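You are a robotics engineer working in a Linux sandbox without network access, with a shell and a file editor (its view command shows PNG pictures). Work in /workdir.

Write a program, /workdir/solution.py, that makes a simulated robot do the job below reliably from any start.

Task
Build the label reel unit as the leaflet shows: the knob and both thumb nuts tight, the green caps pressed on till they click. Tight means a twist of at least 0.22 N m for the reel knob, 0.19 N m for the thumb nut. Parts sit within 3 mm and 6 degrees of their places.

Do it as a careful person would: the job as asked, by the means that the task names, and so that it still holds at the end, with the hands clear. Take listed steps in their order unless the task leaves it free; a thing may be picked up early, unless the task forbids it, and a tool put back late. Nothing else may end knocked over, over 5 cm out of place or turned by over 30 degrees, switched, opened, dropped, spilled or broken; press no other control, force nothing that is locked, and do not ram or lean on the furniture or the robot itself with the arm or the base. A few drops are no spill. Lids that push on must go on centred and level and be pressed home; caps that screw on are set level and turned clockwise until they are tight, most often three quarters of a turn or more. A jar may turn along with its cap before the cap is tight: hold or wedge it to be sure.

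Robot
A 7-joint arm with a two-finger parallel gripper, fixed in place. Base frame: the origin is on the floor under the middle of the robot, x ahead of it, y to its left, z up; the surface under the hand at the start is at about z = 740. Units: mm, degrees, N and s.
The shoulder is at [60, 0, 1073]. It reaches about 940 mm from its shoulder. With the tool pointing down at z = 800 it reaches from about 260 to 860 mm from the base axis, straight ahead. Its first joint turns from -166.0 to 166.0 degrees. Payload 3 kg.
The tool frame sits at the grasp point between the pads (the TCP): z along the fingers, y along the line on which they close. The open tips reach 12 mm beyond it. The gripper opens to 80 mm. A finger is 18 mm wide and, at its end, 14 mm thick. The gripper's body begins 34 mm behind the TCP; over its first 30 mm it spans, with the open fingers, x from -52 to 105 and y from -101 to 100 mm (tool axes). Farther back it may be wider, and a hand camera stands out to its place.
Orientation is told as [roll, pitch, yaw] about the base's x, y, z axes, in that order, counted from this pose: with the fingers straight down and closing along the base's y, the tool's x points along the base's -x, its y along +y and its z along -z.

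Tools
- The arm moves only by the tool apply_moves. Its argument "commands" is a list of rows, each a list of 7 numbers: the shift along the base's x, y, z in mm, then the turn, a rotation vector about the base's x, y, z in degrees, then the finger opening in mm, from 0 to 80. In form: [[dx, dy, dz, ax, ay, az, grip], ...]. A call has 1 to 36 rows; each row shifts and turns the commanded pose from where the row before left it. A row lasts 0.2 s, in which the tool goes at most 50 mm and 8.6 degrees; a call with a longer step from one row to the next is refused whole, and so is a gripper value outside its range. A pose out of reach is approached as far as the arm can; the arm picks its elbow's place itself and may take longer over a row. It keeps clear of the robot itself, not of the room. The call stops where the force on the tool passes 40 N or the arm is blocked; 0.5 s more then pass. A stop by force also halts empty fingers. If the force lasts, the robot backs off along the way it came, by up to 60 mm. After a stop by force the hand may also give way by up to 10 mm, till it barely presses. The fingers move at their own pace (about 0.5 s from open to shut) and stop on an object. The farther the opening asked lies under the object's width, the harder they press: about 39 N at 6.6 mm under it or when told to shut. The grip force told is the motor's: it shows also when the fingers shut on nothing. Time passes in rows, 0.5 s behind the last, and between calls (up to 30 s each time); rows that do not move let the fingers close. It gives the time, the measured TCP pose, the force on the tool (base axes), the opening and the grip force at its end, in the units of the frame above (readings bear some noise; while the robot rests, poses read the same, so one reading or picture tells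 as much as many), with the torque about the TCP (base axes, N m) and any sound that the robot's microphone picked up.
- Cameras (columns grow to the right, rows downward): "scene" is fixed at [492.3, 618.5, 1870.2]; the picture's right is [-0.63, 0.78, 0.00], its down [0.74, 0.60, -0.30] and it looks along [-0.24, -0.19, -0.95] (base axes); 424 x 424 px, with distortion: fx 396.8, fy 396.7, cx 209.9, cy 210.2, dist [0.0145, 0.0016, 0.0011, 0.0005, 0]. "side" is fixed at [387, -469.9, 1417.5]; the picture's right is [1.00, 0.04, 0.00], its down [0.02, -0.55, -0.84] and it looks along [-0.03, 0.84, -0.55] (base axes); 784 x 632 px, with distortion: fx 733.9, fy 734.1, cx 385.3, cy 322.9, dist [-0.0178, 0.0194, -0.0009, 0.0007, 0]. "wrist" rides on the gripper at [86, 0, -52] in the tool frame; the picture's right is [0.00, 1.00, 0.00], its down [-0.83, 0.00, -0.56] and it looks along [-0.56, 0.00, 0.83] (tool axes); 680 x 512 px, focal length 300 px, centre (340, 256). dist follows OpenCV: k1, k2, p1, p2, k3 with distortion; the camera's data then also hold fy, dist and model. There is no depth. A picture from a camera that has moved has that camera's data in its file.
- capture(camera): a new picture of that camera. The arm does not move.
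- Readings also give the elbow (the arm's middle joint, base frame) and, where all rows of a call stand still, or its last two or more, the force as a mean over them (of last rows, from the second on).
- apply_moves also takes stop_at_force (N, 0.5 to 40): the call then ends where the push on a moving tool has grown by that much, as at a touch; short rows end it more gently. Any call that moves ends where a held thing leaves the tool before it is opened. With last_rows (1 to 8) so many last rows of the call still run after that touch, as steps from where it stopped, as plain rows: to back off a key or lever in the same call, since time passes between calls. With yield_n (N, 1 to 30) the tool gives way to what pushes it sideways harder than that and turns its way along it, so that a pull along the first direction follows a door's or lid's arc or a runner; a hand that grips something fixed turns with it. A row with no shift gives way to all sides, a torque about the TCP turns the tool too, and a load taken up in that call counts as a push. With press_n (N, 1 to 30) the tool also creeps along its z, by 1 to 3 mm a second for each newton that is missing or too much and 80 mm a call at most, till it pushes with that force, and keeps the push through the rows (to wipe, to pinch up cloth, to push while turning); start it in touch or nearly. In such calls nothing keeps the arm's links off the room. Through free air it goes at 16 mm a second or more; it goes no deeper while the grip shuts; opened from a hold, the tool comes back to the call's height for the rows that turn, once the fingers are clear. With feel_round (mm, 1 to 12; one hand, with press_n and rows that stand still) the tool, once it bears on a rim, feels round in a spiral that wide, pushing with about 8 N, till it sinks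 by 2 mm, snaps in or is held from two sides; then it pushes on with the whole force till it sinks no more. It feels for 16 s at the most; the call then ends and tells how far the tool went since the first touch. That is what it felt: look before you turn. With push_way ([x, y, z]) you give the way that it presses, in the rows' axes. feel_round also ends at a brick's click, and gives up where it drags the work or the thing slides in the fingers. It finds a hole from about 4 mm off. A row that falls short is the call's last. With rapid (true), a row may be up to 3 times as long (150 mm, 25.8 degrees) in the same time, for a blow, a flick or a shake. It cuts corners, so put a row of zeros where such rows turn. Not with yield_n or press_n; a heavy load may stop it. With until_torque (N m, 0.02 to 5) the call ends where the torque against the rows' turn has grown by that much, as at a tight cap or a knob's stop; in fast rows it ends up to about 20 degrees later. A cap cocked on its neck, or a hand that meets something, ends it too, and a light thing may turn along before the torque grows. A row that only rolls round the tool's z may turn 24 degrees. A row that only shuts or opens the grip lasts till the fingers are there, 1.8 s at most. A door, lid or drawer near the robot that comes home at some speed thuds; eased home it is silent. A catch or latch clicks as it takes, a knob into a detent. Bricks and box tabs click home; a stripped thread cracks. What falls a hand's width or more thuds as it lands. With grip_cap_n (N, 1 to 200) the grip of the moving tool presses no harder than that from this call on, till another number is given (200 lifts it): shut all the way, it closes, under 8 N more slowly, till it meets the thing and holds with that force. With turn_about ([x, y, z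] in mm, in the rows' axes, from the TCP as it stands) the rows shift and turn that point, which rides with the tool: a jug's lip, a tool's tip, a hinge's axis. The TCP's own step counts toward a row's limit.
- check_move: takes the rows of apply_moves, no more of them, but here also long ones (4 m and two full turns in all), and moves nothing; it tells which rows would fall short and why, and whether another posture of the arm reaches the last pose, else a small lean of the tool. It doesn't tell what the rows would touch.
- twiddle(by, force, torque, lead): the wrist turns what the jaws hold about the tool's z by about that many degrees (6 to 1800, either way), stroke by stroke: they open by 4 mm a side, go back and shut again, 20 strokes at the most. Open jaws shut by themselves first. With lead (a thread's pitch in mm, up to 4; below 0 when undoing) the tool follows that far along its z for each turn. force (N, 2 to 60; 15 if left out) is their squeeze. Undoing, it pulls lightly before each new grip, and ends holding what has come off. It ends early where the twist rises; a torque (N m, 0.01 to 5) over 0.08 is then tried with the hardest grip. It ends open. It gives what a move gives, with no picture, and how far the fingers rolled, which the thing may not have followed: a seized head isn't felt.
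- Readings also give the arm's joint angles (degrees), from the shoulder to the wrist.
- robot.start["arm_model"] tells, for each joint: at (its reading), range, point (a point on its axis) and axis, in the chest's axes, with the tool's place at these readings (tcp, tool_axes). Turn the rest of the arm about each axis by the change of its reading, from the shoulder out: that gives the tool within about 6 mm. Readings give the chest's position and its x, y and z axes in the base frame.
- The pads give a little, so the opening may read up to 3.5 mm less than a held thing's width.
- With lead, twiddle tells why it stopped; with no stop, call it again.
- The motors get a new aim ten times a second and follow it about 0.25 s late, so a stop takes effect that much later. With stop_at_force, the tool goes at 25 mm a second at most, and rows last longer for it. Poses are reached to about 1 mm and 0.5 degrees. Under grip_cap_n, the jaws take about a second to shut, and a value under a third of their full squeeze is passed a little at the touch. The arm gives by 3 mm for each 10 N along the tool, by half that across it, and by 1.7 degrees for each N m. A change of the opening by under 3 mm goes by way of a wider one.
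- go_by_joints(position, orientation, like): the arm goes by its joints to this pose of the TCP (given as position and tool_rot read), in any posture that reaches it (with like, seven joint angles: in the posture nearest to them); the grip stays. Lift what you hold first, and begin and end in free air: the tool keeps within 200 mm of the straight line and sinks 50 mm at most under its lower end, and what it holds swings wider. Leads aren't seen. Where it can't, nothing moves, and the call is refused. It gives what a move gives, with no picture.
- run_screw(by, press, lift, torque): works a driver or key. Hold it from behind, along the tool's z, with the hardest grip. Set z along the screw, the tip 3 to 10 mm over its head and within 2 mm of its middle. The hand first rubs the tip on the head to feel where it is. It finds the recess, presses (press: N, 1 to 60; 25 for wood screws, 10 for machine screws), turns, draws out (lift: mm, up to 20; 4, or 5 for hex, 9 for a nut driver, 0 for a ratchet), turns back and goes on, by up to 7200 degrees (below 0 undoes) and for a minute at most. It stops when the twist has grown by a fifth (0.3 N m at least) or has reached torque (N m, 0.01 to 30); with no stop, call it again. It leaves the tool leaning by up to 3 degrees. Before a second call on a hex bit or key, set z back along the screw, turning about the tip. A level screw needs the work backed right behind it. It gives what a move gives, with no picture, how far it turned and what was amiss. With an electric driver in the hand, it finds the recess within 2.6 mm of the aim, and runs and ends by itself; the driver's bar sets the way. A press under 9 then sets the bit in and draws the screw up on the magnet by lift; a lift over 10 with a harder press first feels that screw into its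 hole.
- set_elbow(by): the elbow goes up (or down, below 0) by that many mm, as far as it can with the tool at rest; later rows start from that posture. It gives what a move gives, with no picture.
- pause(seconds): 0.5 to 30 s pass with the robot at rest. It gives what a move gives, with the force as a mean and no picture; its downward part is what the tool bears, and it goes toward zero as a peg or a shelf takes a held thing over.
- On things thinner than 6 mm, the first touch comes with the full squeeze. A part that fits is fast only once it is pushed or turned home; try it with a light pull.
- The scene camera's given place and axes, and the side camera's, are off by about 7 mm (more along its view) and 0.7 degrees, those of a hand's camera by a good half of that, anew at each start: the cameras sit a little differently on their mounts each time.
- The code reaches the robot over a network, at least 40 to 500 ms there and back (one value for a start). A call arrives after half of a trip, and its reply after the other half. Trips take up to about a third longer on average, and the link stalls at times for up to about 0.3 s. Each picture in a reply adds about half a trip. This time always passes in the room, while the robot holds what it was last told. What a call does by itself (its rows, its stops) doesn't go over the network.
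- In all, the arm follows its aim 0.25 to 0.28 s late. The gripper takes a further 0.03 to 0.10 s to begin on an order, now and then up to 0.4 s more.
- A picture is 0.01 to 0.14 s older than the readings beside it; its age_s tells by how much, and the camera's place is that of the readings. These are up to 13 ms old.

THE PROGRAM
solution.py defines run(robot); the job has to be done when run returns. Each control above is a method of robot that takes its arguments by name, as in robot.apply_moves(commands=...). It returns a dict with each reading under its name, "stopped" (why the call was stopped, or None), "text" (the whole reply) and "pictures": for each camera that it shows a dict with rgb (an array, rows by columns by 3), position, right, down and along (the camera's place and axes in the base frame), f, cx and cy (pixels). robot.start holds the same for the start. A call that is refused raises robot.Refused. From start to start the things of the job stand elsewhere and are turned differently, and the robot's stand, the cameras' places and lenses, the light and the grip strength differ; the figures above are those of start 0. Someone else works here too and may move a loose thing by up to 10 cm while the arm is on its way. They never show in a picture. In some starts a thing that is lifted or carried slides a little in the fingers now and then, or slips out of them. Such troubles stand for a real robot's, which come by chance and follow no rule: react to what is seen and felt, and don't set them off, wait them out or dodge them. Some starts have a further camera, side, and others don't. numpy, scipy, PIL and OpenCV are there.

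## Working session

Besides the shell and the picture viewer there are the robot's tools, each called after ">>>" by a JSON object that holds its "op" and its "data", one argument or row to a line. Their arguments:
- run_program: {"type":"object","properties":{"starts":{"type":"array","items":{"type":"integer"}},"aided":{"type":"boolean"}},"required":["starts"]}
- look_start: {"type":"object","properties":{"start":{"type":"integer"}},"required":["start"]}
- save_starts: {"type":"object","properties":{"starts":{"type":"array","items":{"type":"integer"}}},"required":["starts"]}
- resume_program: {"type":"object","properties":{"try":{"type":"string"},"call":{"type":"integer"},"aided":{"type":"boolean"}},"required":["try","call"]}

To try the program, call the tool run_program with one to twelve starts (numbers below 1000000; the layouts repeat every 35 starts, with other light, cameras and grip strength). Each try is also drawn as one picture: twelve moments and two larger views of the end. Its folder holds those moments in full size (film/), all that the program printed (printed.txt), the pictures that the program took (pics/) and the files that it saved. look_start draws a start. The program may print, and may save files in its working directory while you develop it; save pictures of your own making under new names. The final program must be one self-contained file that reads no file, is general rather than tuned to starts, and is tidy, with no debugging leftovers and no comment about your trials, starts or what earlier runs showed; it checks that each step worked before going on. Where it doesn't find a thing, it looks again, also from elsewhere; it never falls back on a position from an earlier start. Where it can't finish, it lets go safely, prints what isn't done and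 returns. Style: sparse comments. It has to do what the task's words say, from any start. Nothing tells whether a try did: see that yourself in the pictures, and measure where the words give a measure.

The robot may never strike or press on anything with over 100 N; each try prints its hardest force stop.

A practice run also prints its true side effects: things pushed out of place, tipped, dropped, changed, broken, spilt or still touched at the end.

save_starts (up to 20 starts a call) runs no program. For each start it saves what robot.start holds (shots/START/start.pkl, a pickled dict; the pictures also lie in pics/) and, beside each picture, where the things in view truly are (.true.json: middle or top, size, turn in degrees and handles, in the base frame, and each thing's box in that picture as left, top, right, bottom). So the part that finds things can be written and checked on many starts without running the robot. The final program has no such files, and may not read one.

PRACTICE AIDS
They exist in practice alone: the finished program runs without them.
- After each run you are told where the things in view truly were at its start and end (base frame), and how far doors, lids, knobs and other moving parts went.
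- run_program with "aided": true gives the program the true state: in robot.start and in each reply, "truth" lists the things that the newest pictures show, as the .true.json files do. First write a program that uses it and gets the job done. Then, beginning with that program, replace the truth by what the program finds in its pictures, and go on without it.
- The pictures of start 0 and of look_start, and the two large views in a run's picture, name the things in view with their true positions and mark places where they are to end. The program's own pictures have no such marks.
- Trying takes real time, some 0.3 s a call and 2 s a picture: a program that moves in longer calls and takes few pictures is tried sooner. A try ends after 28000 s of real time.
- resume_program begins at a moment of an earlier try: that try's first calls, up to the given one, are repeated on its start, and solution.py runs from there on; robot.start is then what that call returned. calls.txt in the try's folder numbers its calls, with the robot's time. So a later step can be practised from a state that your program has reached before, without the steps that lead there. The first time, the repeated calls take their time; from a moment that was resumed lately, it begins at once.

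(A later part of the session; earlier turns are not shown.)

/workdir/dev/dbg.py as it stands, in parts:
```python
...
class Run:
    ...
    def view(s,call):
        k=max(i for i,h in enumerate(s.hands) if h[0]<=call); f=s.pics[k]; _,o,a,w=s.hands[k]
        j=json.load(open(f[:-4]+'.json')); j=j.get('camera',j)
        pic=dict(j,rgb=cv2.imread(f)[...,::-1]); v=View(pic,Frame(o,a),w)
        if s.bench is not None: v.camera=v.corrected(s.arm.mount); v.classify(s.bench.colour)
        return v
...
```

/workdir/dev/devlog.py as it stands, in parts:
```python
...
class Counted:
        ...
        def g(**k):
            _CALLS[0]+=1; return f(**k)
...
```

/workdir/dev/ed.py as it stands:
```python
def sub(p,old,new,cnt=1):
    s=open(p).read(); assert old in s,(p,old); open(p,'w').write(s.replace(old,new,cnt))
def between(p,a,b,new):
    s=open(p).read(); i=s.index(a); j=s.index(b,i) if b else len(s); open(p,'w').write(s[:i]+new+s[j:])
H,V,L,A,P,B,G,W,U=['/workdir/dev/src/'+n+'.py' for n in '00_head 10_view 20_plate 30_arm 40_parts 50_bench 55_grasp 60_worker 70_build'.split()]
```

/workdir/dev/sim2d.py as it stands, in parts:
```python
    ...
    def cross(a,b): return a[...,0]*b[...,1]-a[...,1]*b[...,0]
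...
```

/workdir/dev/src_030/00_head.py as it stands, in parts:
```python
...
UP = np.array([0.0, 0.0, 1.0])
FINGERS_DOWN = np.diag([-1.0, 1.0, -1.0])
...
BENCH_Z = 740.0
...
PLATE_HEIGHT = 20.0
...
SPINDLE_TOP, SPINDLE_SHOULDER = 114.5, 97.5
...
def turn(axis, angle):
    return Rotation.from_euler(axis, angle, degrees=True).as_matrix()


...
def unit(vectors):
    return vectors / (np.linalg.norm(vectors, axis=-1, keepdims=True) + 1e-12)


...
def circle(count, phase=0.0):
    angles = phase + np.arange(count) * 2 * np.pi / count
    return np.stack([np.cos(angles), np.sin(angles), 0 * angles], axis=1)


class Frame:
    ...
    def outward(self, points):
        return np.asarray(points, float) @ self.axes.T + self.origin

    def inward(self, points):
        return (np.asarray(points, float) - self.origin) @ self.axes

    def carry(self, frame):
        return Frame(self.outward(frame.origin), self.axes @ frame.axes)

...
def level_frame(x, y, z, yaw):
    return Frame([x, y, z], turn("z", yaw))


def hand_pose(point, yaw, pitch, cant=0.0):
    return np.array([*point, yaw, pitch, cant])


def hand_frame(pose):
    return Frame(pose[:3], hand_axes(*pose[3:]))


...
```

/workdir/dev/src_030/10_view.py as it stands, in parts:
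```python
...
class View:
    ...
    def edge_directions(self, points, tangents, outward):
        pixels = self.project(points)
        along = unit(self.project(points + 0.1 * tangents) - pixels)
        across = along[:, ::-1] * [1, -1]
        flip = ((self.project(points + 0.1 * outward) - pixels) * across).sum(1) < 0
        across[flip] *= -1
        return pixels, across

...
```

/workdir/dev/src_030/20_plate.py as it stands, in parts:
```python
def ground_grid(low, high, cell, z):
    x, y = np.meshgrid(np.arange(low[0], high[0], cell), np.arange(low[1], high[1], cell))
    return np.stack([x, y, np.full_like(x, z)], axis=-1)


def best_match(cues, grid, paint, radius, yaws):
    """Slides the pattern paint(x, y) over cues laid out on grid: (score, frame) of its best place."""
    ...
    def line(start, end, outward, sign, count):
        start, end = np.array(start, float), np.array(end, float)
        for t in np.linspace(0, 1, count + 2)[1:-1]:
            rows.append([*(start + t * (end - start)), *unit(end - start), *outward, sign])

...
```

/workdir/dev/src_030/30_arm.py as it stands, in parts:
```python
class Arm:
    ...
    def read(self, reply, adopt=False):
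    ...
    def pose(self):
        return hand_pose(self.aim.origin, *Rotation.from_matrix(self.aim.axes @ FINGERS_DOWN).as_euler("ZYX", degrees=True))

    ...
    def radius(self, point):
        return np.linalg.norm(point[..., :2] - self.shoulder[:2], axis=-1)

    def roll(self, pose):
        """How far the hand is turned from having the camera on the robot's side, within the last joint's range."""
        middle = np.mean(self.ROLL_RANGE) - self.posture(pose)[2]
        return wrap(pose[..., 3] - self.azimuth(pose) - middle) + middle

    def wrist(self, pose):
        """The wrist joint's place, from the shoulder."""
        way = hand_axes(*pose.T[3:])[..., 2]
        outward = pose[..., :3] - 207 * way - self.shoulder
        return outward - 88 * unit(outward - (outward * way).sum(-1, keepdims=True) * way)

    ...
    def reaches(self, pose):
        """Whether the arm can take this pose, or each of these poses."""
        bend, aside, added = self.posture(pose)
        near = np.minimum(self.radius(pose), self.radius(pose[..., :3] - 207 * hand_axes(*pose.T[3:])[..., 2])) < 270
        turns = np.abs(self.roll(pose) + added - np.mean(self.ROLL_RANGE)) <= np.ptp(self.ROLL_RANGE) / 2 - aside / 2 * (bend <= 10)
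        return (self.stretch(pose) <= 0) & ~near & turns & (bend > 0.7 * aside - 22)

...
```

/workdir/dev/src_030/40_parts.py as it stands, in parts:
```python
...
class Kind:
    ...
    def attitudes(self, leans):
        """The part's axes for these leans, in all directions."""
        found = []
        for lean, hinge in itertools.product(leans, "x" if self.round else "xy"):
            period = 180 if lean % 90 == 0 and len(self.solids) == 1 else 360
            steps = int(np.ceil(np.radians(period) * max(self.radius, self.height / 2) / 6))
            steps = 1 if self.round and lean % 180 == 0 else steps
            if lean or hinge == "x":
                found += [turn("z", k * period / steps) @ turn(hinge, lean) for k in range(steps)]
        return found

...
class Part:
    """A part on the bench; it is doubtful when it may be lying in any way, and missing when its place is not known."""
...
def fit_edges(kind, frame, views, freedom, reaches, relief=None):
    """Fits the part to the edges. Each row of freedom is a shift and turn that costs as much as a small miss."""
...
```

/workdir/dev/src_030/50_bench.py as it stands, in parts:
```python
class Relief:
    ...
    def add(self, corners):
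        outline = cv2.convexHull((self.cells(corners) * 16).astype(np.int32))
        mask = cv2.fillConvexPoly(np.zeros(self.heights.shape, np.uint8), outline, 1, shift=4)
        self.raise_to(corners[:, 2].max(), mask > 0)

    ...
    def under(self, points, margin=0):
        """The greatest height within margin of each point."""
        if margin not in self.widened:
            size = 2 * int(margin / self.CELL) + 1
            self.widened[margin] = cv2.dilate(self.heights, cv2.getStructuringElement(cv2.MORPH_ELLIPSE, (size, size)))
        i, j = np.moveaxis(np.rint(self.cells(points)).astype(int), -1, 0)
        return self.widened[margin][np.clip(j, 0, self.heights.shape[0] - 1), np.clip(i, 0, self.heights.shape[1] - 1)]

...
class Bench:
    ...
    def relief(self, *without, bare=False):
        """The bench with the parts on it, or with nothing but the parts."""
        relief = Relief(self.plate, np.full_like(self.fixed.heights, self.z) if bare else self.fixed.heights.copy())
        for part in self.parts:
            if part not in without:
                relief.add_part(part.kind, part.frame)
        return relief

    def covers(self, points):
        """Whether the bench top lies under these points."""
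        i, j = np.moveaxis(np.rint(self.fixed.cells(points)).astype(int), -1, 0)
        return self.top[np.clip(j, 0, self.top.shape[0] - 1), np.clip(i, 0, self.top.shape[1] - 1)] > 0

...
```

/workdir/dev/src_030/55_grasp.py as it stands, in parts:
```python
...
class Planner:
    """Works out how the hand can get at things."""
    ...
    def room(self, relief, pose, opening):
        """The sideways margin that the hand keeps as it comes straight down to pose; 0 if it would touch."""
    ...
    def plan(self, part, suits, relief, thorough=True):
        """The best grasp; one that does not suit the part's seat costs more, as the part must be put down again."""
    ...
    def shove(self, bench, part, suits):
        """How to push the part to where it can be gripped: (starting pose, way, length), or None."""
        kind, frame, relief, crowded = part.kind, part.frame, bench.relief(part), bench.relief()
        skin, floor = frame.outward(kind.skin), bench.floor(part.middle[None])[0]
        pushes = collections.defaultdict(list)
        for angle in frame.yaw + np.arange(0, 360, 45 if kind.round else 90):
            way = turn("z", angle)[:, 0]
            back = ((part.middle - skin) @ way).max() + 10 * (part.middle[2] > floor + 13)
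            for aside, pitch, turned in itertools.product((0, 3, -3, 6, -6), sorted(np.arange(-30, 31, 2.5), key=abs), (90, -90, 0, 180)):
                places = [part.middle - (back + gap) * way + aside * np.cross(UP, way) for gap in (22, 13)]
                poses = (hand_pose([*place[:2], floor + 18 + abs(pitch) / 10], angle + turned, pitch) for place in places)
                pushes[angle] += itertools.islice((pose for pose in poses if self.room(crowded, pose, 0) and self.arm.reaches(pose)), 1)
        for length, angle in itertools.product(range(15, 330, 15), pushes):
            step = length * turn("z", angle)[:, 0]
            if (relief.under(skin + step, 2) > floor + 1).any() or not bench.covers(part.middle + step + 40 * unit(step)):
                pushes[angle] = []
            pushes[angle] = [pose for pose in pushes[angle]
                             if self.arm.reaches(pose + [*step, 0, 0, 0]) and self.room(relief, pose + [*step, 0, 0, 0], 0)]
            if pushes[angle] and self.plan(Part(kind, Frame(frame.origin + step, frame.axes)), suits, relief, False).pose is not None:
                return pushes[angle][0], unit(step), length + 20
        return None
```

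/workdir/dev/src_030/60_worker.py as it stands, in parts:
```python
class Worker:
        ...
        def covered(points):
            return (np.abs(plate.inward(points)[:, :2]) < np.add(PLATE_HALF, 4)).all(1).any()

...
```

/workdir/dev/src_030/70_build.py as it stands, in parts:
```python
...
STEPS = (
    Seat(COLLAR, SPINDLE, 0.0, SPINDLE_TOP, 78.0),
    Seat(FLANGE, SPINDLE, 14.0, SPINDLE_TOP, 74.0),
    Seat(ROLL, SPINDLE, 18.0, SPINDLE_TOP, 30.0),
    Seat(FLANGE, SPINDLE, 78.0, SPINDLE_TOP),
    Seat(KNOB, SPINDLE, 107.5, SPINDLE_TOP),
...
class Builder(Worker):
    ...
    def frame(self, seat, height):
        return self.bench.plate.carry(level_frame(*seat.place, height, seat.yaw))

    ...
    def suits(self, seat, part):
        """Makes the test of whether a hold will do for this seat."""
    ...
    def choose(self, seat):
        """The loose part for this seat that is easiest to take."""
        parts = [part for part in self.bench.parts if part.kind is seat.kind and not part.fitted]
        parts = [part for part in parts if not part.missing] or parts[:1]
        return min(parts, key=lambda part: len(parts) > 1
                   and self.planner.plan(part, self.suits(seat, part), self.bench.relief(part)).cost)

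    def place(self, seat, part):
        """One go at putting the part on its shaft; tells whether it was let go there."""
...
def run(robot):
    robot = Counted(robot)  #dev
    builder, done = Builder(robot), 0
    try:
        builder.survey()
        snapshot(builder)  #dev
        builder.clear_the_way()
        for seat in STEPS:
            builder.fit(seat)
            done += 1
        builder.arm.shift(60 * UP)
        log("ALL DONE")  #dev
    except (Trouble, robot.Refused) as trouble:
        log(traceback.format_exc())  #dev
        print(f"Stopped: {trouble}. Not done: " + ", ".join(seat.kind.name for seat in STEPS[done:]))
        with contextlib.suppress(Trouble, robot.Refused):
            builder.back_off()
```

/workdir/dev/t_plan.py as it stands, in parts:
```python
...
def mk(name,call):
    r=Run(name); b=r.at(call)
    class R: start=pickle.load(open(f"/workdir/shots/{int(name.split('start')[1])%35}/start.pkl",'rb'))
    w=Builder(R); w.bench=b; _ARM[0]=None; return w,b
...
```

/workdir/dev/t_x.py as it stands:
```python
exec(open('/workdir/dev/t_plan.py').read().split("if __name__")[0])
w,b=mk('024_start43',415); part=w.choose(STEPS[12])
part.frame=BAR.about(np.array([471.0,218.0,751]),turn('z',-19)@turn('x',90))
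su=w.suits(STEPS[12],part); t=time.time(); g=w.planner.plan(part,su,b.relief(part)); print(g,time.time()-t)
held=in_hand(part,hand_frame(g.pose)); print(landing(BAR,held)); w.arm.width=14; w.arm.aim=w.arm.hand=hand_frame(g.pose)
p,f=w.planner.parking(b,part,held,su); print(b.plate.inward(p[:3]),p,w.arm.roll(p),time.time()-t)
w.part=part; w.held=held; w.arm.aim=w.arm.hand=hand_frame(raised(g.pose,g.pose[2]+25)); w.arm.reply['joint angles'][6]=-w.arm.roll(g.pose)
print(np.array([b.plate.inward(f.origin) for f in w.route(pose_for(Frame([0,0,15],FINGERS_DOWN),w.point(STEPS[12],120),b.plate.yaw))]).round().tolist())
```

```bash
cd /workdir/dev; for f in src/*.py; do awk -v f=$f 'length($0)>120 && $0 !~ /#dev$/ {print f":"NR": "$0}' $f; done; grep -n "SPINDLE_SHOULDER\|PIN_TOP" src/*.py
```

```text
src/20_plate.py:29:     grid = ground_grid(np.subtract(middle[:2], span + 175), np.add(middle[:2], span + 175), cell, BENCH_Z + PLATE_HEIGHT)
src/20_plate.py:89:             pixels, across = view.edge_directions(plate.outward(points), tangents @ plate.axes.T, outward @ plate.axes.T)
src/30_arm.py:34:         return hand_pose(self.aim.origin, *Rotation.from_matrix(self.aim.axes @ FINGERS_DOWN).as_euler("ZYX", degrees=True))
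src/30_arm.py:61:         inner = np.arccos(np.minimum((span ** 2 + self.FOREARM ** 2 - self.UPPER_ARM ** 2) / (2 * span * self.FOREARM), 1))
src/30_arm.py:73:         turns = np.abs(self.roll(pose) + added - np.mean(self.ROLL_RANGE)) <= np.ptp(self.ROLL_RANGE) / 2 - aside / 2 * (bend <= 10)
src/50_bench.py:96:         score, foot = best_match(np.where(self.seen > 0, self.bare, 0.5), self.grid, paint, 245, np.arange(-30, 31, 1.5))
src/50_bench.py:183:         for (_, middle, axes), flip in itertools.product(rough[:5] + [next(r for r in rough if r[2][2, 2] > 0.999)], flips):
src/55_grasp.py:39:     fits = [fit_edges(kind, Frame(frame.origin + slide, frame.axes), [view], 4 * freedom, (10, 6, 3, 1.5)) for slide in slides]
src/55_grasp.py:59:     costs = 60 * (1 - faces[:, 2]) + np.minimum(tilts / 4 + tilts ** 2 / 30, 35) + 1.5 * (heights - part) + np.abs(pitches) / 20
src/55_grasp.py:95:         angles = np.array(list(itertools.product(yaws, np.arange(-35, 51, 5.0), (0, 5, -5, 10, -10) if cramped else (0,))))
src/55_grasp.py:143:         """Where to put the held part down so that it can be taken better: (the hand's pose, the part's frame), or None."""
src/55_grasp.py:149:         spots = spots[(relief.under(spots, int(min(kind.radius, 20)) + 20) < bench.z + 1) & (np.abs(arm.radius(spots) - 560) < 190)]
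src/55_grasp.py:183:             for aside, pitch, turned in itertools.product((0, 3, -3, 6, -6), sorted(np.arange(-30, 31, 2.5), key=abs), (90, -90, 0, 180)):
src/55_grasp.py:185:                 poses = (hand_pose([*place[:2], floor + 18 + abs(pitch) / 10], angle + turned, pitch) for place in places)
src/55_grasp.py:186:                 pushes[angle] += itertools.islice((pose for pose in poses if self.room(crowded, pose, 0) and self.arm.reaches(pose)), 1)
src/55_grasp.py:189:             if (relief.under(skin + step, 2) > floor + 1).any() or not bench.covers(part.middle + step + 40 * unit(step)):
src/55_grasp.py:192:                              if self.arm.reaches(pose + [*step, 0, 0, 0]) and self.room(relief, pose + [*step, 0, 0, 0], 0)]
src/55_grasp.py:193:             if pushes[angle] and self.plan(Part(kind, Frame(frame.origin + step, frame.axes)), suits, relief, False).pose is not None:
src/60_worker.py:50:         frames = arm.line(arm.aim, frames[0], 20 if self.part else 30) + frames + arm.line(frames[-1], hand_frame(goal), 25)
src/60_worker.py:71:         places += [np.array([*(arm.shoulder + 600 * turn("z", azimuth)[:, 0])[:2], BENCH_Z]) for azimuth in (60, 25, -10, 95)]
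src/60_worker.py:232:             ways = [(length, way) for length in range(6, 60, 4) for way in circle(24) if not covered(skin + length * way)]
src/60_worker.py:296:         pose[2] = max(pose[2], arm.hand.origin[2] + self.bench.z - arm.hand.carry(self.held).outward(part.kind.corners)[:, 2].min())
src/70_build.py:41:         """The best yaw for putting the held part in its place, and how low the hand can take it; None if there is none."""
src/00_head.py:31:SPINDLE_TOP, SPINDLE_SHOULDER = 114.5, 97.5
src/00_head.py:32:SHAFT_TOP, POST_TOP, STUD_TOP, PIN_TOP = 77.0, 68.0, 95.5, 16.0
src/50_bench.py:87:        solids += [cylinder(3, 0, PIN_TOP, middle=place) for place in PINS]
src/70_build.py:17:    Seat(SENSOR, np.mean(PINS, axis=0), 0.0, PIN_TOP, yaw=90.0),
```

```bash
cd /workdir/dev; cat > /tmp/e.py <<'EOF'
exec(open('/workdir/dev/ed.py').read())
sub(H,"""SPINDLE_TOP, SPINDLE_SHOULDER = 114.5, 97.5
SHAFT_TOP, POST_TOP, STUD_TOP, PIN_TOP = 77.0, 68.0, 95.5, 16.0""","SPINDLE_TOP, SHAFT_TOP, POST_TOP, STUD_TOP, PIN_TOP = 114.5, 77.0, 68.0, 95.5, 16.0")
sub(L,"    grid = ground_grid(np.subtract(middle[:2], span + 175), np.add(middle[:2], span + 175), cell, BENCH_Z + PLATE_HEIGHT)",
"    middle, reach = np.array(middle[:2]), span + 175\n    grid = ground_grid(middle - reach, middle + reach, cell, BENCH_Z + PLATE_HEIGHT)")
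sub(L,"            pixels, across = view.edge_directions(plate.outward(points), tangents @ plate.axes.T, outward @ plate.axes.T)",
"            tangents, outward = tangents @ plate.axes.T, outward @ plate.axes.T\n            pixels, across = view.edge_directions(plate.outward(points), tangents, outward)")
sub(A,"""        return hand_pose(self.aim.origin, *Rotation.from_matrix(self.aim.axes @ FINGERS_DOWN).as_euler("ZYX", degrees=True))""",
"""        angles = Rotation.from_matrix(self.aim.axes @ FINGERS_DOWN).as_euler("ZYX", degrees=True)
        return hand_pose(self.aim.origin, *angles)""")
sub(A,"""        inner = np.arccos(np.minimum((span ** 2 + self.FOREARM ** 2 - self.UPPER_ARM ** 2) / (2 * span * self.FOREARM), 1))
        slope = (np.arcsin(wrist[..., 2] / span) - inner - np.radians(12))[..., None]""",
"""        cosine = (span ** 2 + self.FOREARM ** 2 - self.UPPER_ARM ** 2) / (2 * span * self.FOREARM)
        slope = (np.arcsin(wrist[..., 2] / span) - np.arccos(np.minimum(cosine, 1)) - np.radians(12))[..., None]""")
sub(A,"""        turns = np.abs(self.roll(pose) + added - np.mean(self.ROLL_RANGE)) <= np.ptp(self.ROLL_RANGE) / 2 - aside / 2 * (bend <= 10)""",
"""        leeway = np.ptp(self.ROLL_RANGE) / 2 - aside / 2 * (bend <= 10)
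        turns = np.abs(self.roll(pose) + added - np.mean(self.ROLL_RANGE)) <= leeway""")
sub(B,"        score, foot = best_match(np.where(self.seen > 0, self.bare, 0.5), self.grid, paint, 245, np.arange(-30, 31, 1.5))",
"        cues = np.where(self.seen > 0, self.bare, 0.5)\n        score, foot = best_match(cues, self.grid, paint, 245, np.arange(-30, 31, 1.5))")
sub(B,"""        found = []
        for (_, middle, axes), flip in itertools.product(rough[:5] + [next(r for r in rough if r[2][2, 2] > 0.999)], flips):""",
"""        standing = next(entry for entry in rough if entry[2][2, 2] > 0.999)
        found = []
        for (_, middle, axes), flip in itertools.product(rough[:5] + [standing], flips):""")
sub(G,"    fits = [fit_edges(kind, Frame(frame.origin + slide, frame.axes), [view], 4 * freedom, (10, 6, 3, 1.5)) for slide in slides]",
"    fits = [fit_edges(kind, Frame(frame.origin + slide, frame.axes), [view], 4 * freedom, (10, 6, 3, 1.5))\n            for slide in slides]")
sub(G,"    costs = 60 * (1 - faces[:, 2]) + np.minimum(tilts / 4 + tilts ** 2 / 30, 35) + 1.5 * (heights - part) + np.abs(pitches) / 20",
"    costs = 60 * (1 - faces[:, 2]) + np.minimum(tilts / 4 + tilts ** 2 / 30, 35)\n    costs += 1.5 * (heights - part) + np.abs(pitches) / 20")
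sub(G,"        angles = np.array(list(itertools.product(yaws, np.arange(-35, 51, 5.0), (0, 5, -5, 10, -10) if cramped else (0,))))",
"        cants = (0, 5, -5, 10, -10) if cramped else (0,)\n        angles = np.array(list(itertools.product(yaws, np.arange(-35, 51, 5.0), cants)))")
sub(G,'''"""Where to put the held part down so that it can be taken better: (the hand's pose, the part's frame), or None."""''','''"""Where to put the held part down so that it can be taken better: (hand pose, part frame), or None."""''')
sub(G,"        spots = spots[(relief.under(spots, int(min(kind.radius, 20)) + 20) < bench.z + 1) & (np.abs(arm.radius(spots) - 560) < 190)]",
"        free = relief.under(spots, int(min(kind.radius, 20)) + 20) < bench.z + 1\n        spots = spots[free & (np.abs(arm.radius(spots) - 560) < 190)]")
s=open(G).read(); i=s.index("        pushes = collections.defaultdict(list)")
open(G,'w').write(s[:i]+'''        pushes, pitches = collections.defaultdict(list), sorted(np.arange(-30, 31, 2.5), key=abs)

        def fits(pose, obstacles):
            return self.room(obstacles, pose, 0) and self.arm.reaches(pose)

        for angle in frame.yaw + np.arange(0, 360, 45 if kind.round else 90):
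            way = turn("z", angle)[:, 0]
            back = ((part.middle - skin) @ way).max() + 10 * (part.middle[2] > floor + 13)
            for aside, pitch, turned in itertools.product((0, 3, -3, 6, -6), pitches, (90, -90, 0, 180)):
                places = [part.middle - (back + gap) * way + aside * np.cross(UP, way) for gap in (22, 13)]
                height = floor + 18 + abs(pitch) / 10
                poses = (hand_pose([*place[:2], height], angle + turned, pitch) for place in places)
                pushes[angle] += itertools.islice((pose for pose in poses if fits(pose, crowded)), 1)
        for length, angle in itertools.product(range(15, 330, 15), pushes):
            step = length * turn("z", angle)[:, 0]
            moved = Part(kind, Frame(frame.origin + step, frame.axes))
            if (relief.under(skin + step, 2) > floor + 1).any() or not bench.covers(moved.middle + 40 * unit(step)):
                pushes[angle] = []
            pushes[angle] = [pose for pose in pushes[angle] if fits(pose + [*step, 0, 0, 0], relief)]
            if pushes[angle] and self.plan(moved, suits, relief, thorough=False).pose is not None:
                return pushes[angle][0], unit(step), length + 20
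        return None
''')
sub(W,"""        frames = arm.line(arm.aim, frames[0], 20 if self.part else 30) + frames + arm.line(frames[-1], hand_frame(goal), 25)
        return frames + frames[-1:]""","""        frames = arm.line(arm.aim, frames[0], 20 if self.part else 30) + frames
        frames += arm.line(frames[-1], hand_frame(goal), 25)
        return frames + frames[-1:]""")
sub(W,"""        places += [np.array([*(arm.shoulder + 600 * turn("z", azimuth)[:, 0])[:2], BENCH_Z]) for azimuth in (60, 25, -10, 95)]""",
"""        places += [level_frame(*arm.shoulder[:2], BENCH_Z, way).outward([600, 0, 0]) for way in (60, 25, -10, 95)]""")
sub(W,"            ways = [(length, way) for length in range(6, 60, 4) for way in circle(24) if not covered(skin + length * way)]",
"            ways = [(length, way) for length in range(6, 60, 4) for way in circle(24)\n                    if not covered(skin + length * way)]")
sub(W,"        pose[2] = max(pose[2], arm.hand.origin[2] + self.bench.z - arm.hand.carry(self.held).outward(part.kind.corners)[:, 2].min())",
"        lowest = arm.hand.carry(self.held).outward(part.kind.corners)[:, 2].min()\n        pose[2] = max(pose[2], arm.hand.origin[2] + self.bench.z - lowest)")
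sub(U,'''"""The best yaw for putting the held part in its place, and how low the hand can take it; None if there is none."""''','''"""The best yaw for putting the held part in its place and how low the hand can take it, or None."""''')
EOF
python3 /tmp/e.py; for f in src/*.py; do awk -v f=$f 'length($0)>120 && $0 !~ /#dev$/ {print f":"NR": "$0}' $f; done; python3 t_x.py | head -3; timeout 200 python3 - <<'EOF'
exec(open('/workdir/dev/t_plan.py').read().split("if __name__")[0])
for c in (37,352):
   w,b=mk('015_start4',c); seat=STEPS[12]; part=w.choose(seat); t=time.time()
   s=w.planner.shove(b,part,w.suits(seat,part)); print(s and (b.plate.inward(s[0][:3]),s[0][3]-b.plate.yaw,s[0][4],s[1]@b.plate.axes,s[2]),time.time()-t)
EOF
```

```text
Grasp(cost=np.float64(105.0583380326067), pose=array([471., 218., 760., -19.,   0.,   0.]), opening=np.float64(30.00003819888418)) 1.3023803234100342
(np.float64(89.27525340329862), (np.float64(-2.0), np.float64(26.0)), np.float64(23.19542802283659))
[ 146.89 -176.53    3.2 ] [505.52 184.16 763.12 110.57  -2.    26.  ] 88.06924116003756 1.8832335472106934
None 6.5913519859313965
None 4.372352361679077
```

```bash
cd /workdir/dev; cat > /tmp/e.py <<'EOF'
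exec(open('/workdir/dev/ed.py').read())
sub(U,"    except (Trouble, robot.Refused) as trouble:","    except Exception as trouble:")
EOF
python3 /tmp/e.py; cat > /tmp/c.py <<'EOF'
import sys
exec(open('/workdir/dev/t_plan.py').read().split("if __name__")[0])
new=Planner.shove; g=dict(globals()); exec(open('/workdir/dev/src_030/55_grasp.py').read(),g); old=g['Planner'].shove
w,b=mk('028_start23',37); seat=STEPS[12]; part=w.choose(seat)
for y in (-22,):
  part.frame=level_frame(*b.plate.outward([-151,y,-20]),b.plate.yaw+90)
  for f in (old,new): print(f(w.planner,b,part,is_level))
EOF
python3 /tmp/c.py; python3 build.py
```

```text
(array([726.33, 171.08, 758.75, 269.78,   7.5 ,   0.  ]), array([-1.,  0.,  0.]), 95)
(array([726.33, 171.08, 758.75, 269.78,   7.5 ,   0.  ]), array([-1.,  0.,  0.]), 95)
```

>>> {"op": "run_program", "data": {
  "starts": [110,114,116,118,119,122,129,130,133,136],
  "aided": true
}}

```text
start 110: the program ran to its end; ended at 1419 s after 500 calls; force stops 0; side effects: none; picture: runs/031_start110/film.png
truly, at the start (base frame, mm): spacer collar middle [357.0, 325.0, 747.0], turned 18.0 degrees; reel flange middle [298.0, 597.0, 751.0], turned -74.0 degrees; reel flange middle [191.0, 464.0, 751.0], turned -11.0 degrees; small label roll middle [368.0, 493.0, 770.0], turned 141.0 degrees; label sensor middle [562.0, 496.0, 763.0], turned -28.0 degrees; drive roller middle [695.0, 276.0, 772.0], turned -158.0 degrees; pressure roller middle [549.0, 184.0, 772.0], turned 21.0 degrees; guide roller middle [619.0, -9.0, 772.0], turned -159.0 degrees; guide roller middle [899.0, 254.0, 772.0], turned -88.0 degrees; bearing bar middle [469.0, 170.0, 747.0], turned 153.0 degrees; reel knob middle [452.0, 551.0,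 750.0], turned 33.0 degrees; thumb nut middle [471.0, 268.0, 748.0], turned 48.0 degrees; thumb nut middle [791.0, 251.0, 748.0], turned 151.0 degrees; shaft cap middle [597.0, 26.0, 748.0], turned 147.0 degrees; shaft cap middle [573.0, 51.0, 748.0], turned 16.0 degrees
truly, at the end (base frame, mm): spacer collar middle [484.0, 406.0, 767.0], turned 19.0 degrees; reel flange middle [484.0, 406.0, 849.0], turned -96.0 degrees; reel flange middle [483.0, 406.0, 785.0], turned -41.0 degrees; small label roll middle [482.0, 406.0, 808.0], turned 127.0 degrees; label sensor middle [439.0, 347.0, 783.0], turned 135.0 degrees; drive roller middle [538.0, 282.0, 794.0], turned 157.0 degrees; pressure roller middle [555.0, 264.0, 794.0], turned 59.0 degrees; guide roller middle [579.0, 353.0, 794.0], turned -129.0 degrees; guide roller middle [629.0, 304.0, 794.0], turned 25.0 degrees; bearing bar middle [546.0, 273.0, 835.0], turned 135.0 degrees; reel knob middle [484.0, 406.0, 870.0], turned -29.0 degrees; thumb nut middle [581.0, 238.0, 850.0], turned 72.0 degrees; thumb nut middle [512.0, 307.0, 850.0], turned 144.0 degrees; shaft cap middle [579.0, 353.0, 835.0], turned 162.0 degrees; shaft cap middle [629.0, 303.0, 835.0], turned 7.0 degrees; roller tray middle [735.0, 169.0, 750.0], turned -45.0 degrees

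start 114: the program ran to its end; ended at 1547 s after 547 calls; force stops 0; side effects: none; picture: runs/031_start114/film.png
truly, at the start (base frame, mm): spacer collar middle [170.0, 710.0, 747.0], turned -8.0 degrees; reel flange middle [-18.0, 647.0, 751.0], turned 172.0 degrees; reel flange middle [-92.0, 433.0, 751.0], turned -159.0 degrees; small label roll middle [47.0, 531.0, 770.0], turned 138.0 degrees; label sensor middle [-23.0, 803.0, 763.0], turned -73.0 degrees; drive roller middle [619.0, 590.0, 772.0], turned 60.0 degrees; pressure roller middle [420.0, 395.0, 772.0], turned 150.0 degrees; guide roller middle [493.0, 657.0, 777.0], turned 174.0 degrees; guide roller middle [434.0, 568.0, 772.0], turned -134.0 degrees; bearing bar middle [280.0, 436.0, 747.0], turned 164.0 degrees; reel knob middle [-111.0, 598.0, 750.0], turned 96.0 degrees; thumb nut middle [258.0, 713.0, 748.0], turned 33.0 degrees; thumb nut middle [195.0, 521.0, 748.0], turned 12.0 degrees; shaft cap middle [445.0, 716.0, 748.0], turned -100.0 degrees; shaft cap middle [398.0, 706.0, 748.0], turned 33.0 degrees
truly, at the end (base frame, mm): spacer collar middle [155.0, 629.0, 767.0], turned -174.0 degrees; reel flange middle [155.0, 629.0, 849.0], turned 165.0 degrees; reel flange middle [155.0, 629.0, 785.0], turned 178.0 degrees; small label roll middle [156.0, 629.0, 808.0], turned 137.0 degrees; label sensor middle [165.0, 556.0, 783.0], turned 2.0 degrees; drive roller middle [281.0, 579.0, 794.0], turned -165.0 degrees; pressure roller middle [307.0, 579.0, 794.0], turned -74.0 degrees; guide roller middle [260.0, 660.0, 794.0], turned -172.0 degrees; guide roller middle [330.0, 659.0, 794.0], turned -97.0 degrees; bearing bar middle [293.0, 579.0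, 835.0], turned 180.0 degrees; reel knob middle [155.0, 629.0, 870.0], turned 55.0 degrees; thumb nut middle [245.0, 579.0, 850.0], turned 18.0 degrees; thumb nut middle [342.0, 579.0, 850.0], turned -6.0 degrees; shaft cap middle [330.0, 659.0, 835.0], turned 25.0 degrees; shaft cap middle [260.0, 659.0, 835.0], turned 26.0 degrees; roller tray middle [472.0, 643.0, 750.0], turned 3.0 degrees

start 116: the program ran to its end; ended at 1439 s after 498 calls; force stops 0; side effects: none; picture: runs/031_start116/film.png
truly, at the start (base frame, mm): spacer collar middle [576.0, 424.0, 747.0], turned 24.0 degrees; reel flange middle [295.0, 334.0, 751.0], turned -152.0 degrees; reel flange middle [235.0, 505.0, 751.0], turned 159.0 degrees; small label roll middle [366.0, 737.0, 770.0], turned -144.0 degrees; label sensor middle [338.0, 467.0, 763.0], turned 19.0 degrees; drive roller middle [592.0, 213.0, 772.0], turned -19.0 degrees; pressure roller middle [701.0, 316.0, 772.0], turned -48.0 degrees; guide roller middle [472.0, 215.0, 772.0], turned -133.0 degrees; guide roller middle [480.0, 85.0, 772.0], turned 157.0 degrees; bearing bar middle [432.0, 164.0, 747.0], turned -53.0 degrees; reel knob middle [294.0, 621.0, 750.0], turned 107.0 degrees; thumb nut middle [384.0, 287.0, 748.0], turned -53.0 degrees; thumb nut middle [789.0, 51.0, 748.0], turned -67.0 degrees; shaft cap middle [561.0, 245.0, 748.0], turned 29.0 degrees; shaft cap middle [529.0, 59.0, 748.0], turned 102.0 degrees; small parts tray middle [612.0, 115.0, 744.0], turned -45.0 degrees
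truly, at the end (base frame, mm): spacer collar middle [448.0, 442.0, 767.0], turned 32.0 degrees; reel flange middle [448.0, 441.0, 785.0], turned -159.0 degrees; reel flange middle [448.0, 442.0, 849.0], turned 137.0 degrees; small label roll middle [449.0, 442.0, 808.0], turned -167.0 degrees; label sensor middle [403.0, 383.0, 783.0], turned 135.0 degrees; drive roller middle [502.0, 317.0, 794.0], turned 116.0 degrees; pressure roller middle [520.0, 298.0, 794.0], turned 63.0 degrees; guide roller middle [544.0, 388.0, 794.0], turned -133.0 degrees; guide roller middle [593.0, 339.0, 794.0], turned -173.0 degrees; bearing bar middle [511.0, 307.0, 835.0], turned -45.0 degrees; reel knob middle [448.0, 441.0, 870.0], turned 57.0 degrees; thumb nut middle [477.0, 342.0, 850.0], turned -85.0 degrees; thumb nut middle [545.0, 274.0, 850.0], turned -54.0 degrees; shaft cap middle [593.0, 339.0, 835.0], turned 142.0 degrees; shaft cap middle [544.0, 388.0, 835.0], turned 110.0 degrees; roller tray middle [699.0, 204.0, 750.0], turned -45.0 degrees

start 118: the program ran to its end; ended at 1391 s after 474 calls; force stops 0; side effects: none; picture: runs/031_start118/film.png
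truly, at the start (base frame, mm): spacer collar middle [403.0, 742.0, 747.0], turned 24.0 degrees; reel flange middle [247.0, 470.0, 751.0], turned -101.0 degrees; reel flange middle [136.0, 593.0, 751.0], turned -37.0 degrees; small label roll middle [269.0, 668.0, 770.0], turned -90.0 degrees; label sensor middle [237.0, 754.0, 763.0], turned 67.0 degrees; drive roller middle [414.0, 227.0, 772.0], turned 138.0 degrees; pressure roller middle [700.0, 373.0, 772.0], turned -40.0 degrees; guide roller middle [526.0, 539.0, 772.0], turned -78.0 degrees; guide roller middle [584.0, 102.0, 772.0], turned -5.0 degrees; bearing bar middle [384.0, 330.0, 747.0], turned 14.0 degrees; reel knob middle [312.0, 582.0, 750.0], turned 94.0 degrees; thumb nut middle [569.0, 313.0, 748.0], turned -44.0 degrees; thumb nut middle [460.0, 280.0, 748.0], turned 33.0 degrees; shaft cap middle [479.0, 201.0, 748.0], turned -125.0 degrees; shaft cap middle [744.0, 126.0, 748.0], turned -134.0 degrees
truly, at the end (base frame, mm): spacer collar middle [449.0, 512.0, 767.0], turned 17.0 degrees; reel flange middle [448.0, 512.0, 849.0], turned -123.0 degrees; reel flange middle [448.0, 512.0, 785.0], turned -75.0 degrees; small label roll middle [449.0, 512.0, 808.0], turned -120.0 degrees; label sensor middle [404.0, 453.0, 783.0], turned -45.0 degrees; drive roller middle [502.0, 387.0, 794.0], turned -117.0 degrees; pressure roller middle [520.0, 369.0, 794.0], turned 64.0 degrees; guide roller middle [594.0, 409.0, 794.0], turned -86.0 degrees; guide roller middle [544.0, 458.0, 794.0], turned 15.0 degrees; bearing bar middle [511.0, 379.0, 835.0], turned -45.0 degrees; reel knob middle [448.0, 512.0, 870.0], turned 10.0 degrees; thumb nut middle [545.0, 344.0, 850.0], turned -61.0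 degrees; thumb nut middle [477.0, 413.0, 850.0], turned 8.0 degrees; shaft cap middle [593.0, 409.0, 835.0], turned -133.0 degrees; shaft cap middle [544.0, 459.0, 835.0], turned -7.0 degrees; roller tray middle [699.0, 275.0, 750.0], turned -45.0 degrees

start 119: the program ran to its end; ended at 1428 s after 480 calls; force stops 0; side effects: none; picture: runs/031_start119/film.png
truly, at the start (base frame, mm): spacer collar middle [51.0, 707.0, 747.0], turned -100.0 degrees; reel flange middle [302.0, 639.0, 751.0], turned 75.0 degrees; reel flange middle [216.0, 769.0, 751.0], turned 59.0 degrees; small label roll middle [505.0, 657.0, 770.0], turned -31.0 degrees; label sensor middle [165.0, 572.0, 763.0], turned 179.0 degrees; drive roller middle [420.0, 284.0, 772.0], turned -179.0 degrees; pressure roller middle [697.0, 194.0, 772.0], turned -84.0 degrees; guide roller middle [631.0, 504.0, 772.0], turned 46.0 degrees; guide roller middle [547.0, 437.0, 772.0], turned -58.0 degrees; bearing bar middle [270.0, 486.0, 747.0], turned -83.0 degrees; reel knob middle [353.0, 824.0, 750.0], turned -37.0 degrees; thumb nut middle [574.0, 314.0, 753.0], turned -140.0 degrees; thumb nut middle [801.0, 262.0, 748.0], turned -173.0 degrees; shaft cap middle [640.0, 579.0, 748.0], turned -166.0 degrees; shaft cap middle [400.0, 414.0, 748.0], turned -129.0 degrees; small parts tray middle [565.0, 304.0, 744.0], turned -34.0 degrees
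truly, at the end (base frame, mm): spacer collar middle [413.0, 618.0, 767.0], turned -141.0 degrees; reel flange middle [413.0, 618.0, 849.0], turned -8.0 degrees; reel flange middle [413.0, 618.0, 785.0], turned 29.0 degrees; small label roll middle [413.0, 618.0, 808.0], turned -38.0 degrees; label sensor middle [369.0, 559.0, 783.0], turned 135.0 degrees; drive roller middle [467.0, 494.0, 794.0], turned -82.0 degrees; pressure roller middle [485.0, 475.0, 794.0], turned 36.0 degrees; guide roller middle [508.0, 565.0, 794.0], turned 32.0 degrees; guide roller middle [558.0, 515.0, 794.0], turned 25.0 degrees; bearing bar middle [476.0, 485.0, 835.0], turned -45.0 degrees; reel knob middle [413.0, 618.0, 870.0], turned -153.0 degrees; thumb nut middle [510.0, 450.0, 850.0], turned -153.0 degrees; thumb nut middle [441.0, 519.0, 850.0], turned -180.0 degrees; shaft cap middle [558.0, 515.0, 835.0], turned 164.0 degrees; shaft cap middle [508.0, 565.0, 835.0], turned -151.0 degrees; small parts tray middle [565.0, 304.0, 744.0], turned -34.0 degrees

start 122: the program ran to its end; ended at 1470 s after 499 calls; force stops 0; side effects: none; picture: runs/031_start122/film.png
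truly, at the start (base frame, mm): spacer collar middle [432.0, 591.0, 747.0], turned -109.0 degrees; reel flange middle [214.0, 404.0, 751.0], turned -85.0 degrees; reel flange middle [143.0, 562.0, 751.0], turned 92.0 degrees; small label roll middle [312.0, 540.0, 770.0], turned 156.0 degrees; label sensor middle [71.0, 486.0, 763.0], turned -142.0 degrees; drive roller middle [629.0, -30.0, 772.0], turned 117.0 degrees; pressure roller middle [587.0, 329.0, 772.0], turned 63.0 degrees; guide roller middle [392.0, 240.0, 772.0], turned -59.0 degrees; guide roller middle [795.0, 194.0, 772.0], turned 37.0 degrees; bearing bar middle [313.0, 298.0, 747.0], turned 81.0 degrees; reel knob middle [256.0, 684.0, 750.0], turned -126.0 degrees; thumb nut middle [541.0, 271.0, 748.0], turned 167.0 degrees; thumb nut middle [632.0, 367.0, 748.0], turned 61.0 degrees; shaft cap middle [606.0, 20.0, 748.0], turned -155.0 degrees; shaft cap middle [431.0, 311.0, 748.0], turned -12.0 degrees
truly, at the end (base frame, mm): spacer collar middle [413.0, 477.0, 767.0], turned -124.0 degrees; reel flange middle [413.0, 477.0, 849.0], turned -108.0 degrees; reel flange middle [413.0, 477.0, 785.0], turned 55.0 degrees; small label roll middle [413.0, 477.0, 808.0], turned 111.0 degrees; label sensor middle [369.0, 417.0, 783.0], turned 135.0 degrees; drive roller middle [467.0, 352.0, 794.0], turned -108.0 degrees; pressure roller middle [484.0, 334.0, 794.0], turned -132.0 degrees; guide roller middle [558.0, 374.0, 794.0], turned -52.0 degrees; guide roller middle [508.0, 424.0, 794.0], turned 52.0 degrees; bearing bar middle [476.0, 344.0, 835.0], turned -45.0 degrees; reel knob middle [413.0, 477.0, 870.0], turned 178.0 degrees; thumb nut middle [441.0, 378.0, 850.0], turned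 145.0 degrees; thumb nut middle [510.0, 309.0, 850.0], turned -128.0 degrees; shaft cap middle [508.0, 424.0, 835.0], turned -163.0 degrees; shaft cap middle [558.0, 374.0, 835.0], turned 41.0 degrees; roller tray middle [664.0, 240.0, 750.0], turned -45.0 degrees

start 129: the program ran to its end; ended at 1588 s after 577 calls; force stops 0; side effects: none; picture: runs/031_start129/film.png
truly, at the start (base frame, mm): spacer collar middle [456.0, 691.0, 747.0], turned -102.0 degrees; reel flange middle [341.0, 446.0, 751.0], turned -163.0 degrees; reel flange middle [314.0, 658.0, 751.0], turned 159.0 degrees; small label roll middle [422.0, 554.0, 770.0], turned 66.0 degrees; label sensor middle [176.0, 543.0, 763.0], turned -142.0 degrees; drive roller middle [747.0, 386.0, 772.0], turned -40.0 degrees; pressure roller middle [802.0, 58.0, 772.0], turned 48.0 degrees; guide roller middle [715.0, 259.0, 772.0], turned 172.0 degrees; guide roller middle [699.0, 85.0, 772.0], turned -133.0 degrees; bearing bar middle [488.0, 311.0, 747.0], turned 101.0 degrees; reel knob middle [605.0, 581.0, 750.0], turned -52.0 degrees; thumb nut middle [767.0, 191.0, 748.0], turned 80.0 degrees; thumb nut middle [556.0, 226.0, 748.0], turned -27.0 degrees; shaft cap middle [631.0, 502.0, 748.0], turned 15.0 degrees; shaft cap middle [742.0, 483.0, 748.0], turned 144.0 degrees
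truly, at the end (base frame, mm): spacer collar middle [519.0, 512.0, 767.0], turned -102.0 degrees; reel flange middle [519.0, 512.0, 849.0], turned -178.0 degrees; reel flange middle [519.0, 512.0, 785.0], turned 133.0 degrees; small label roll middle [518.0, 513.0, 808.0], turned 81.0 degrees; label sensor middle [474.0, 453.0, 783.0], turned 135.0 degrees; drive roller middle [573.0, 388.0, 794.0], turned 64.0 degrees; pressure roller middle [590.0, 370.0, 794.0], turned 178.0 degrees; guide roller middle [664.0, 409.0, 794.0], turned -165.0 degrees; guide roller middle [615.0, 459.0, 794.0], turned -109.0 degrees; bearing bar middle [582.0, 379.0, 835.0], turned 135.0 degrees; reel knob middle [519.0, 512.0, 870.0], turned -109.0 degrees; thumb nut middle [616.0, 344.0, 850.0], turned 54.0 degrees; thumb nut middle [547.0, 413.0, 850.0], turned -34.0 degrees; shaft cap middle [664.0, 409.0, 835.0], turned -95.0 degrees; shaft cap middle [614.0, 459.0, 835.0], turned 122.0 degrees; roller tray middle [770.0, 275.0, 750.0], turned -45.0 degrees

start 130: the program ran to its end; ended at 1073 s after 387 calls; force stops 0; side effects: none; picture: runs/031_start130/film.png
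truly, at the start (base frame, mm): spacer collar middle [223.0, 591.0, 747.0], turned -95.0 degrees; reel flange middle [466.0, 259.0, 751.0], turned -49.0 degrees; reel flange middle [290.0, 447.0, 751.0], turned 75.0 degrees; small label roll middle [614.0, 413.0, 770.0], turned 60.0 degrees; label sensor middle [402.0, 594.0, 763.0], turned 84.0 degrees; drive roller middle [503.0, 174.0, 772.0], turned 23.0 degrees; pressure roller middle [588.0, 97.0, 777.0], turned -91.0 degrees; guide roller middle [535.0, 141.0, 772.0], turned 19.0 degrees; guide roller middle [568.0, 163.0, 772.0], turned 21.0 degrees; bearing bar middle [457.0, 132.0, 747.0], turned -39.0 degrees; reel knob middle [399.0, 491.0, 750.0], turned 178.0 degrees; thumb nut middle [365.0, 314.0, 748.0], turned -163.0 degrees; thumb nut middle [714.0, 307.0, 748.0], turned 7.0 degrees; shaft cap middle [835.0, 291.0, 748.0], turned -120.0 degrees; shaft cap middle [542.0, 58.0, 748.0], turned 31.0 degrees; small parts tray middle [659.0, 43.0, 744.0], turned -46.0 degrees
truly, at the end (base frame, mm): spacer collar middle [484.0, 406.0, 767.0], turned -125.0 degrees; reel flange middle [484.0, 406.0, 849.0], turned -59.0 degrees; reel flange middle [483.0, 406.0, 785.0], turned 59.0 degrees; small label roll middle [484.0, 406.0, 808.0], turned 74.0 degrees; label sensor middle [439.0, 347.0, 783.0], turned 135.0 degrees; drive roller middle [537.0, 281.0, 794.0], turned 128.0 degrees; pressure roller middle [555.0, 263.0, 794.0], turned 36.0 degrees; guide roller middle [579.0, 353.0, 794.0], turned 34.0 degrees; guide roller middle [629.0, 303.0, 794.0], turned 21.0 degrees; bearing bar middle [457.0, 132.0, 747.0], turned -39.0 degrees; reel knob middle [484.0, 406.0, 870.0], turned -128.0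 degrees; thumb nut middle [365.0, 314.0, 748.0], turned -163.0 degrees; thumb nut middle [714.0, 307.0, 748.0], turned 7.0 degrees; shaft cap middle [928.0, 309.0, 748.0], turned -127.0 degrees; shaft cap middle [579.0, 353.0, 835.0], turned 45.0 degrees; roller tray middle [735.0, 169.0, 750.0], turned -45.0 degrees
Stopped: the hand cannot get at the shaft cap. Not done: shaft cap, bearing bar, thumb nut, thumb nut

start 133: the program ran to its end; ended at 1424 s after 513 calls; force stops 0; side effects: none; picture: runs/031_start133/film.png
truly, at the start (base frame, mm): spacer collar middle [161.0, 812.0, 747.0], turned 73.0 degrees; reel flange middle [208.0, 441.0, 751.0], turned -73.0 degrees; reel flange middle [18.0, 602.0, 751.0], turned 162.0 degrees; small label roll middle [232.0, 622.0, 770.0], turned -6.0 degrees; label sensor middle [100.0, 750.0, 763.0], turned 68.0 degrees; drive roller middle [466.0, 139.0, 772.0], turned -79.0 degrees; pressure roller middle [276.0, 272.0, 772.0], turned -15.0 degrees; guide roller middle [413.0, 216.0, 772.0], turned 49.0 degrees; guide roller middle [471.0, 335.0, 772.0], turned 65.0 degrees; bearing bar middle [344.0, 354.0, 747.0], turned 135.0 degrees; reel knob middle [445.0, 574.0, 750.0], turned 89.0 degrees; thumb nut middle [616.0, 416.0, 748.0], turned 125.0 degrees; thumb nut middle [815.0, 319.0, 748.0], turned -25.0 degrees; shaft cap middle [691.0, 209.0, 748.0], turned -27.0 degrees; shaft cap middle [562.0, 439.0, 748.0], turned -20.0 degrees
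truly, at the end (base frame, mm): spacer collar middle [343.0, 547.0, 767.0], turned 34.0 degrees; reel flange middle [342.0, 547.0, 849.0], turned -102.0 degrees; reel flange middle [343.0, 547.0, 785.0], turned 108.0 degrees; small label roll middle [342.0, 547.0, 808.0], turned -35.0 degrees; label sensor middle [298.0, 489.0, 783.0], turned -45.0 degrees; drive roller middle [396.0, 423.0, 794.0], turned -132.0 degrees; pressure roller middle [414.0, 405.0, 794.0], turned 67.0 degrees; guide roller middle [438.0, 495.0, 794.0], turned 49.0 degrees; guide roller middle [487.0, 445.0, 794.0], turned 21.0 degrees; bearing bar middle [405.0, 415.0, 835.0], turned 135.0 degrees; reel knob middle [342.0, 547.0, 870.0], turned 62.0 degrees; thumb nut middle [371.0, 448.0, 850.0], turned 103.0 degrees; thumb nut middle [439.0, 380.0, 850.0], turned -33.0 degrees; shaft cap middle [438.0, 494.0, 835.0], turned 19.0 degrees; shaft cap middle [487.0, 445.0, 835.0], turned -37.0 degrees; roller tray middle [593.0, 310.0, 750.0], turned -45.0 degrees

start 136: the program ran to its end; ended at 1118 s after 469 calls; force stops 0; side effects: none; picture: runs/031_start136/film.png
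truly, at the start (base frame, mm): spacer collar middle [396.0, 667.0, 747.0], turned 146.0 degrees; reel flange middle [333.0, 466.0, 751.0], turned -170.0 degrees; reel flange middle [297.0, 632.0, 751.0], turned 46.0 degrees; small label roll middle [553.0, 470.0, 770.0], turned 67.0 degrees; label sensor middle [466.0, 595.0, 763.0], turned 91.0 degrees; drive roller middle [440.0, 213.0, 772.0], turned 38.0 degrees; pressure roller middle [777.0, 272.0, 772.0], turned 91.0 degrees; guide roller middle [812.0, 194.0, 772.0], turned -137.0 degrees; guide roller middle [595.0, 277.0, 772.0], turned -5.0 degrees; bearing bar middle [338.0, 291.0, 747.0], turned -153.0 degrees; reel knob middle [197.0, 419.0, 750.0], turned 21.0 degrees; thumb nut middle [599.0, 405.0, 748.0], turned -102.0 degrees; thumb nut middle [663.0, 336.0, 748.0], turned -4.0 degrees; shaft cap middle [556.0, 69.0, 748.0], turned -174.0 degrees; shaft cap middle [409.0, 275.0, 748.0], turned -20.0 degrees; small parts tray middle [612.0, 115.0, 744.0], turned -45.0 degrees
truly, at the end (base frame, mm): spacer collar middle [448.0, 441.0, 767.0], turned 137.0 degrees; reel flange middle [448.0, 441.0, 849.0], turned 108.0 degrees; reel flange middle [448.0, 441.0, 785.0], turned 23.0 degrees; small label roll middle [447.0, 441.0, 808.0], turned 67.0 degrees; label sensor middle [404.0, 382.0, 783.0], turned 136.0 degrees; drive roller middle [502.0, 317.0, 794.0], turned -36.0 degrees; pressure roller middle [520.0, 298.0, 794.0], turned -156.0 degrees; guide roller middle [544.0, 388.0, 794.0], turned -82.0 degrees; guide roller middle [593.0, 339.0, 794.0], turned 2.0 degrees; bearing bar middle [511.0, 308.0, 835.0], turned 135.0 degrees; reel knob middle [448.0, 441.0, 870.0], turned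 -24.0 degrees; thumb nut middle [599.0, 405.0, 748.0], turned -102.0 degrees; thumb nut middle [904.0, 386.0, 753.0], turned -62.0 degrees; shaft cap middle [544.0, 388.0, 835.0], turned -165.0 degrees; shaft cap middle [593.0, 339.0, 835.0], turned 57.0 degrees; roller tray middle [699.0, 204.0, 750.0], turned -45.0 degrees
Stopped: the hand cannot get at the thumb nut. Not done: thumb nut, thumb nut
```

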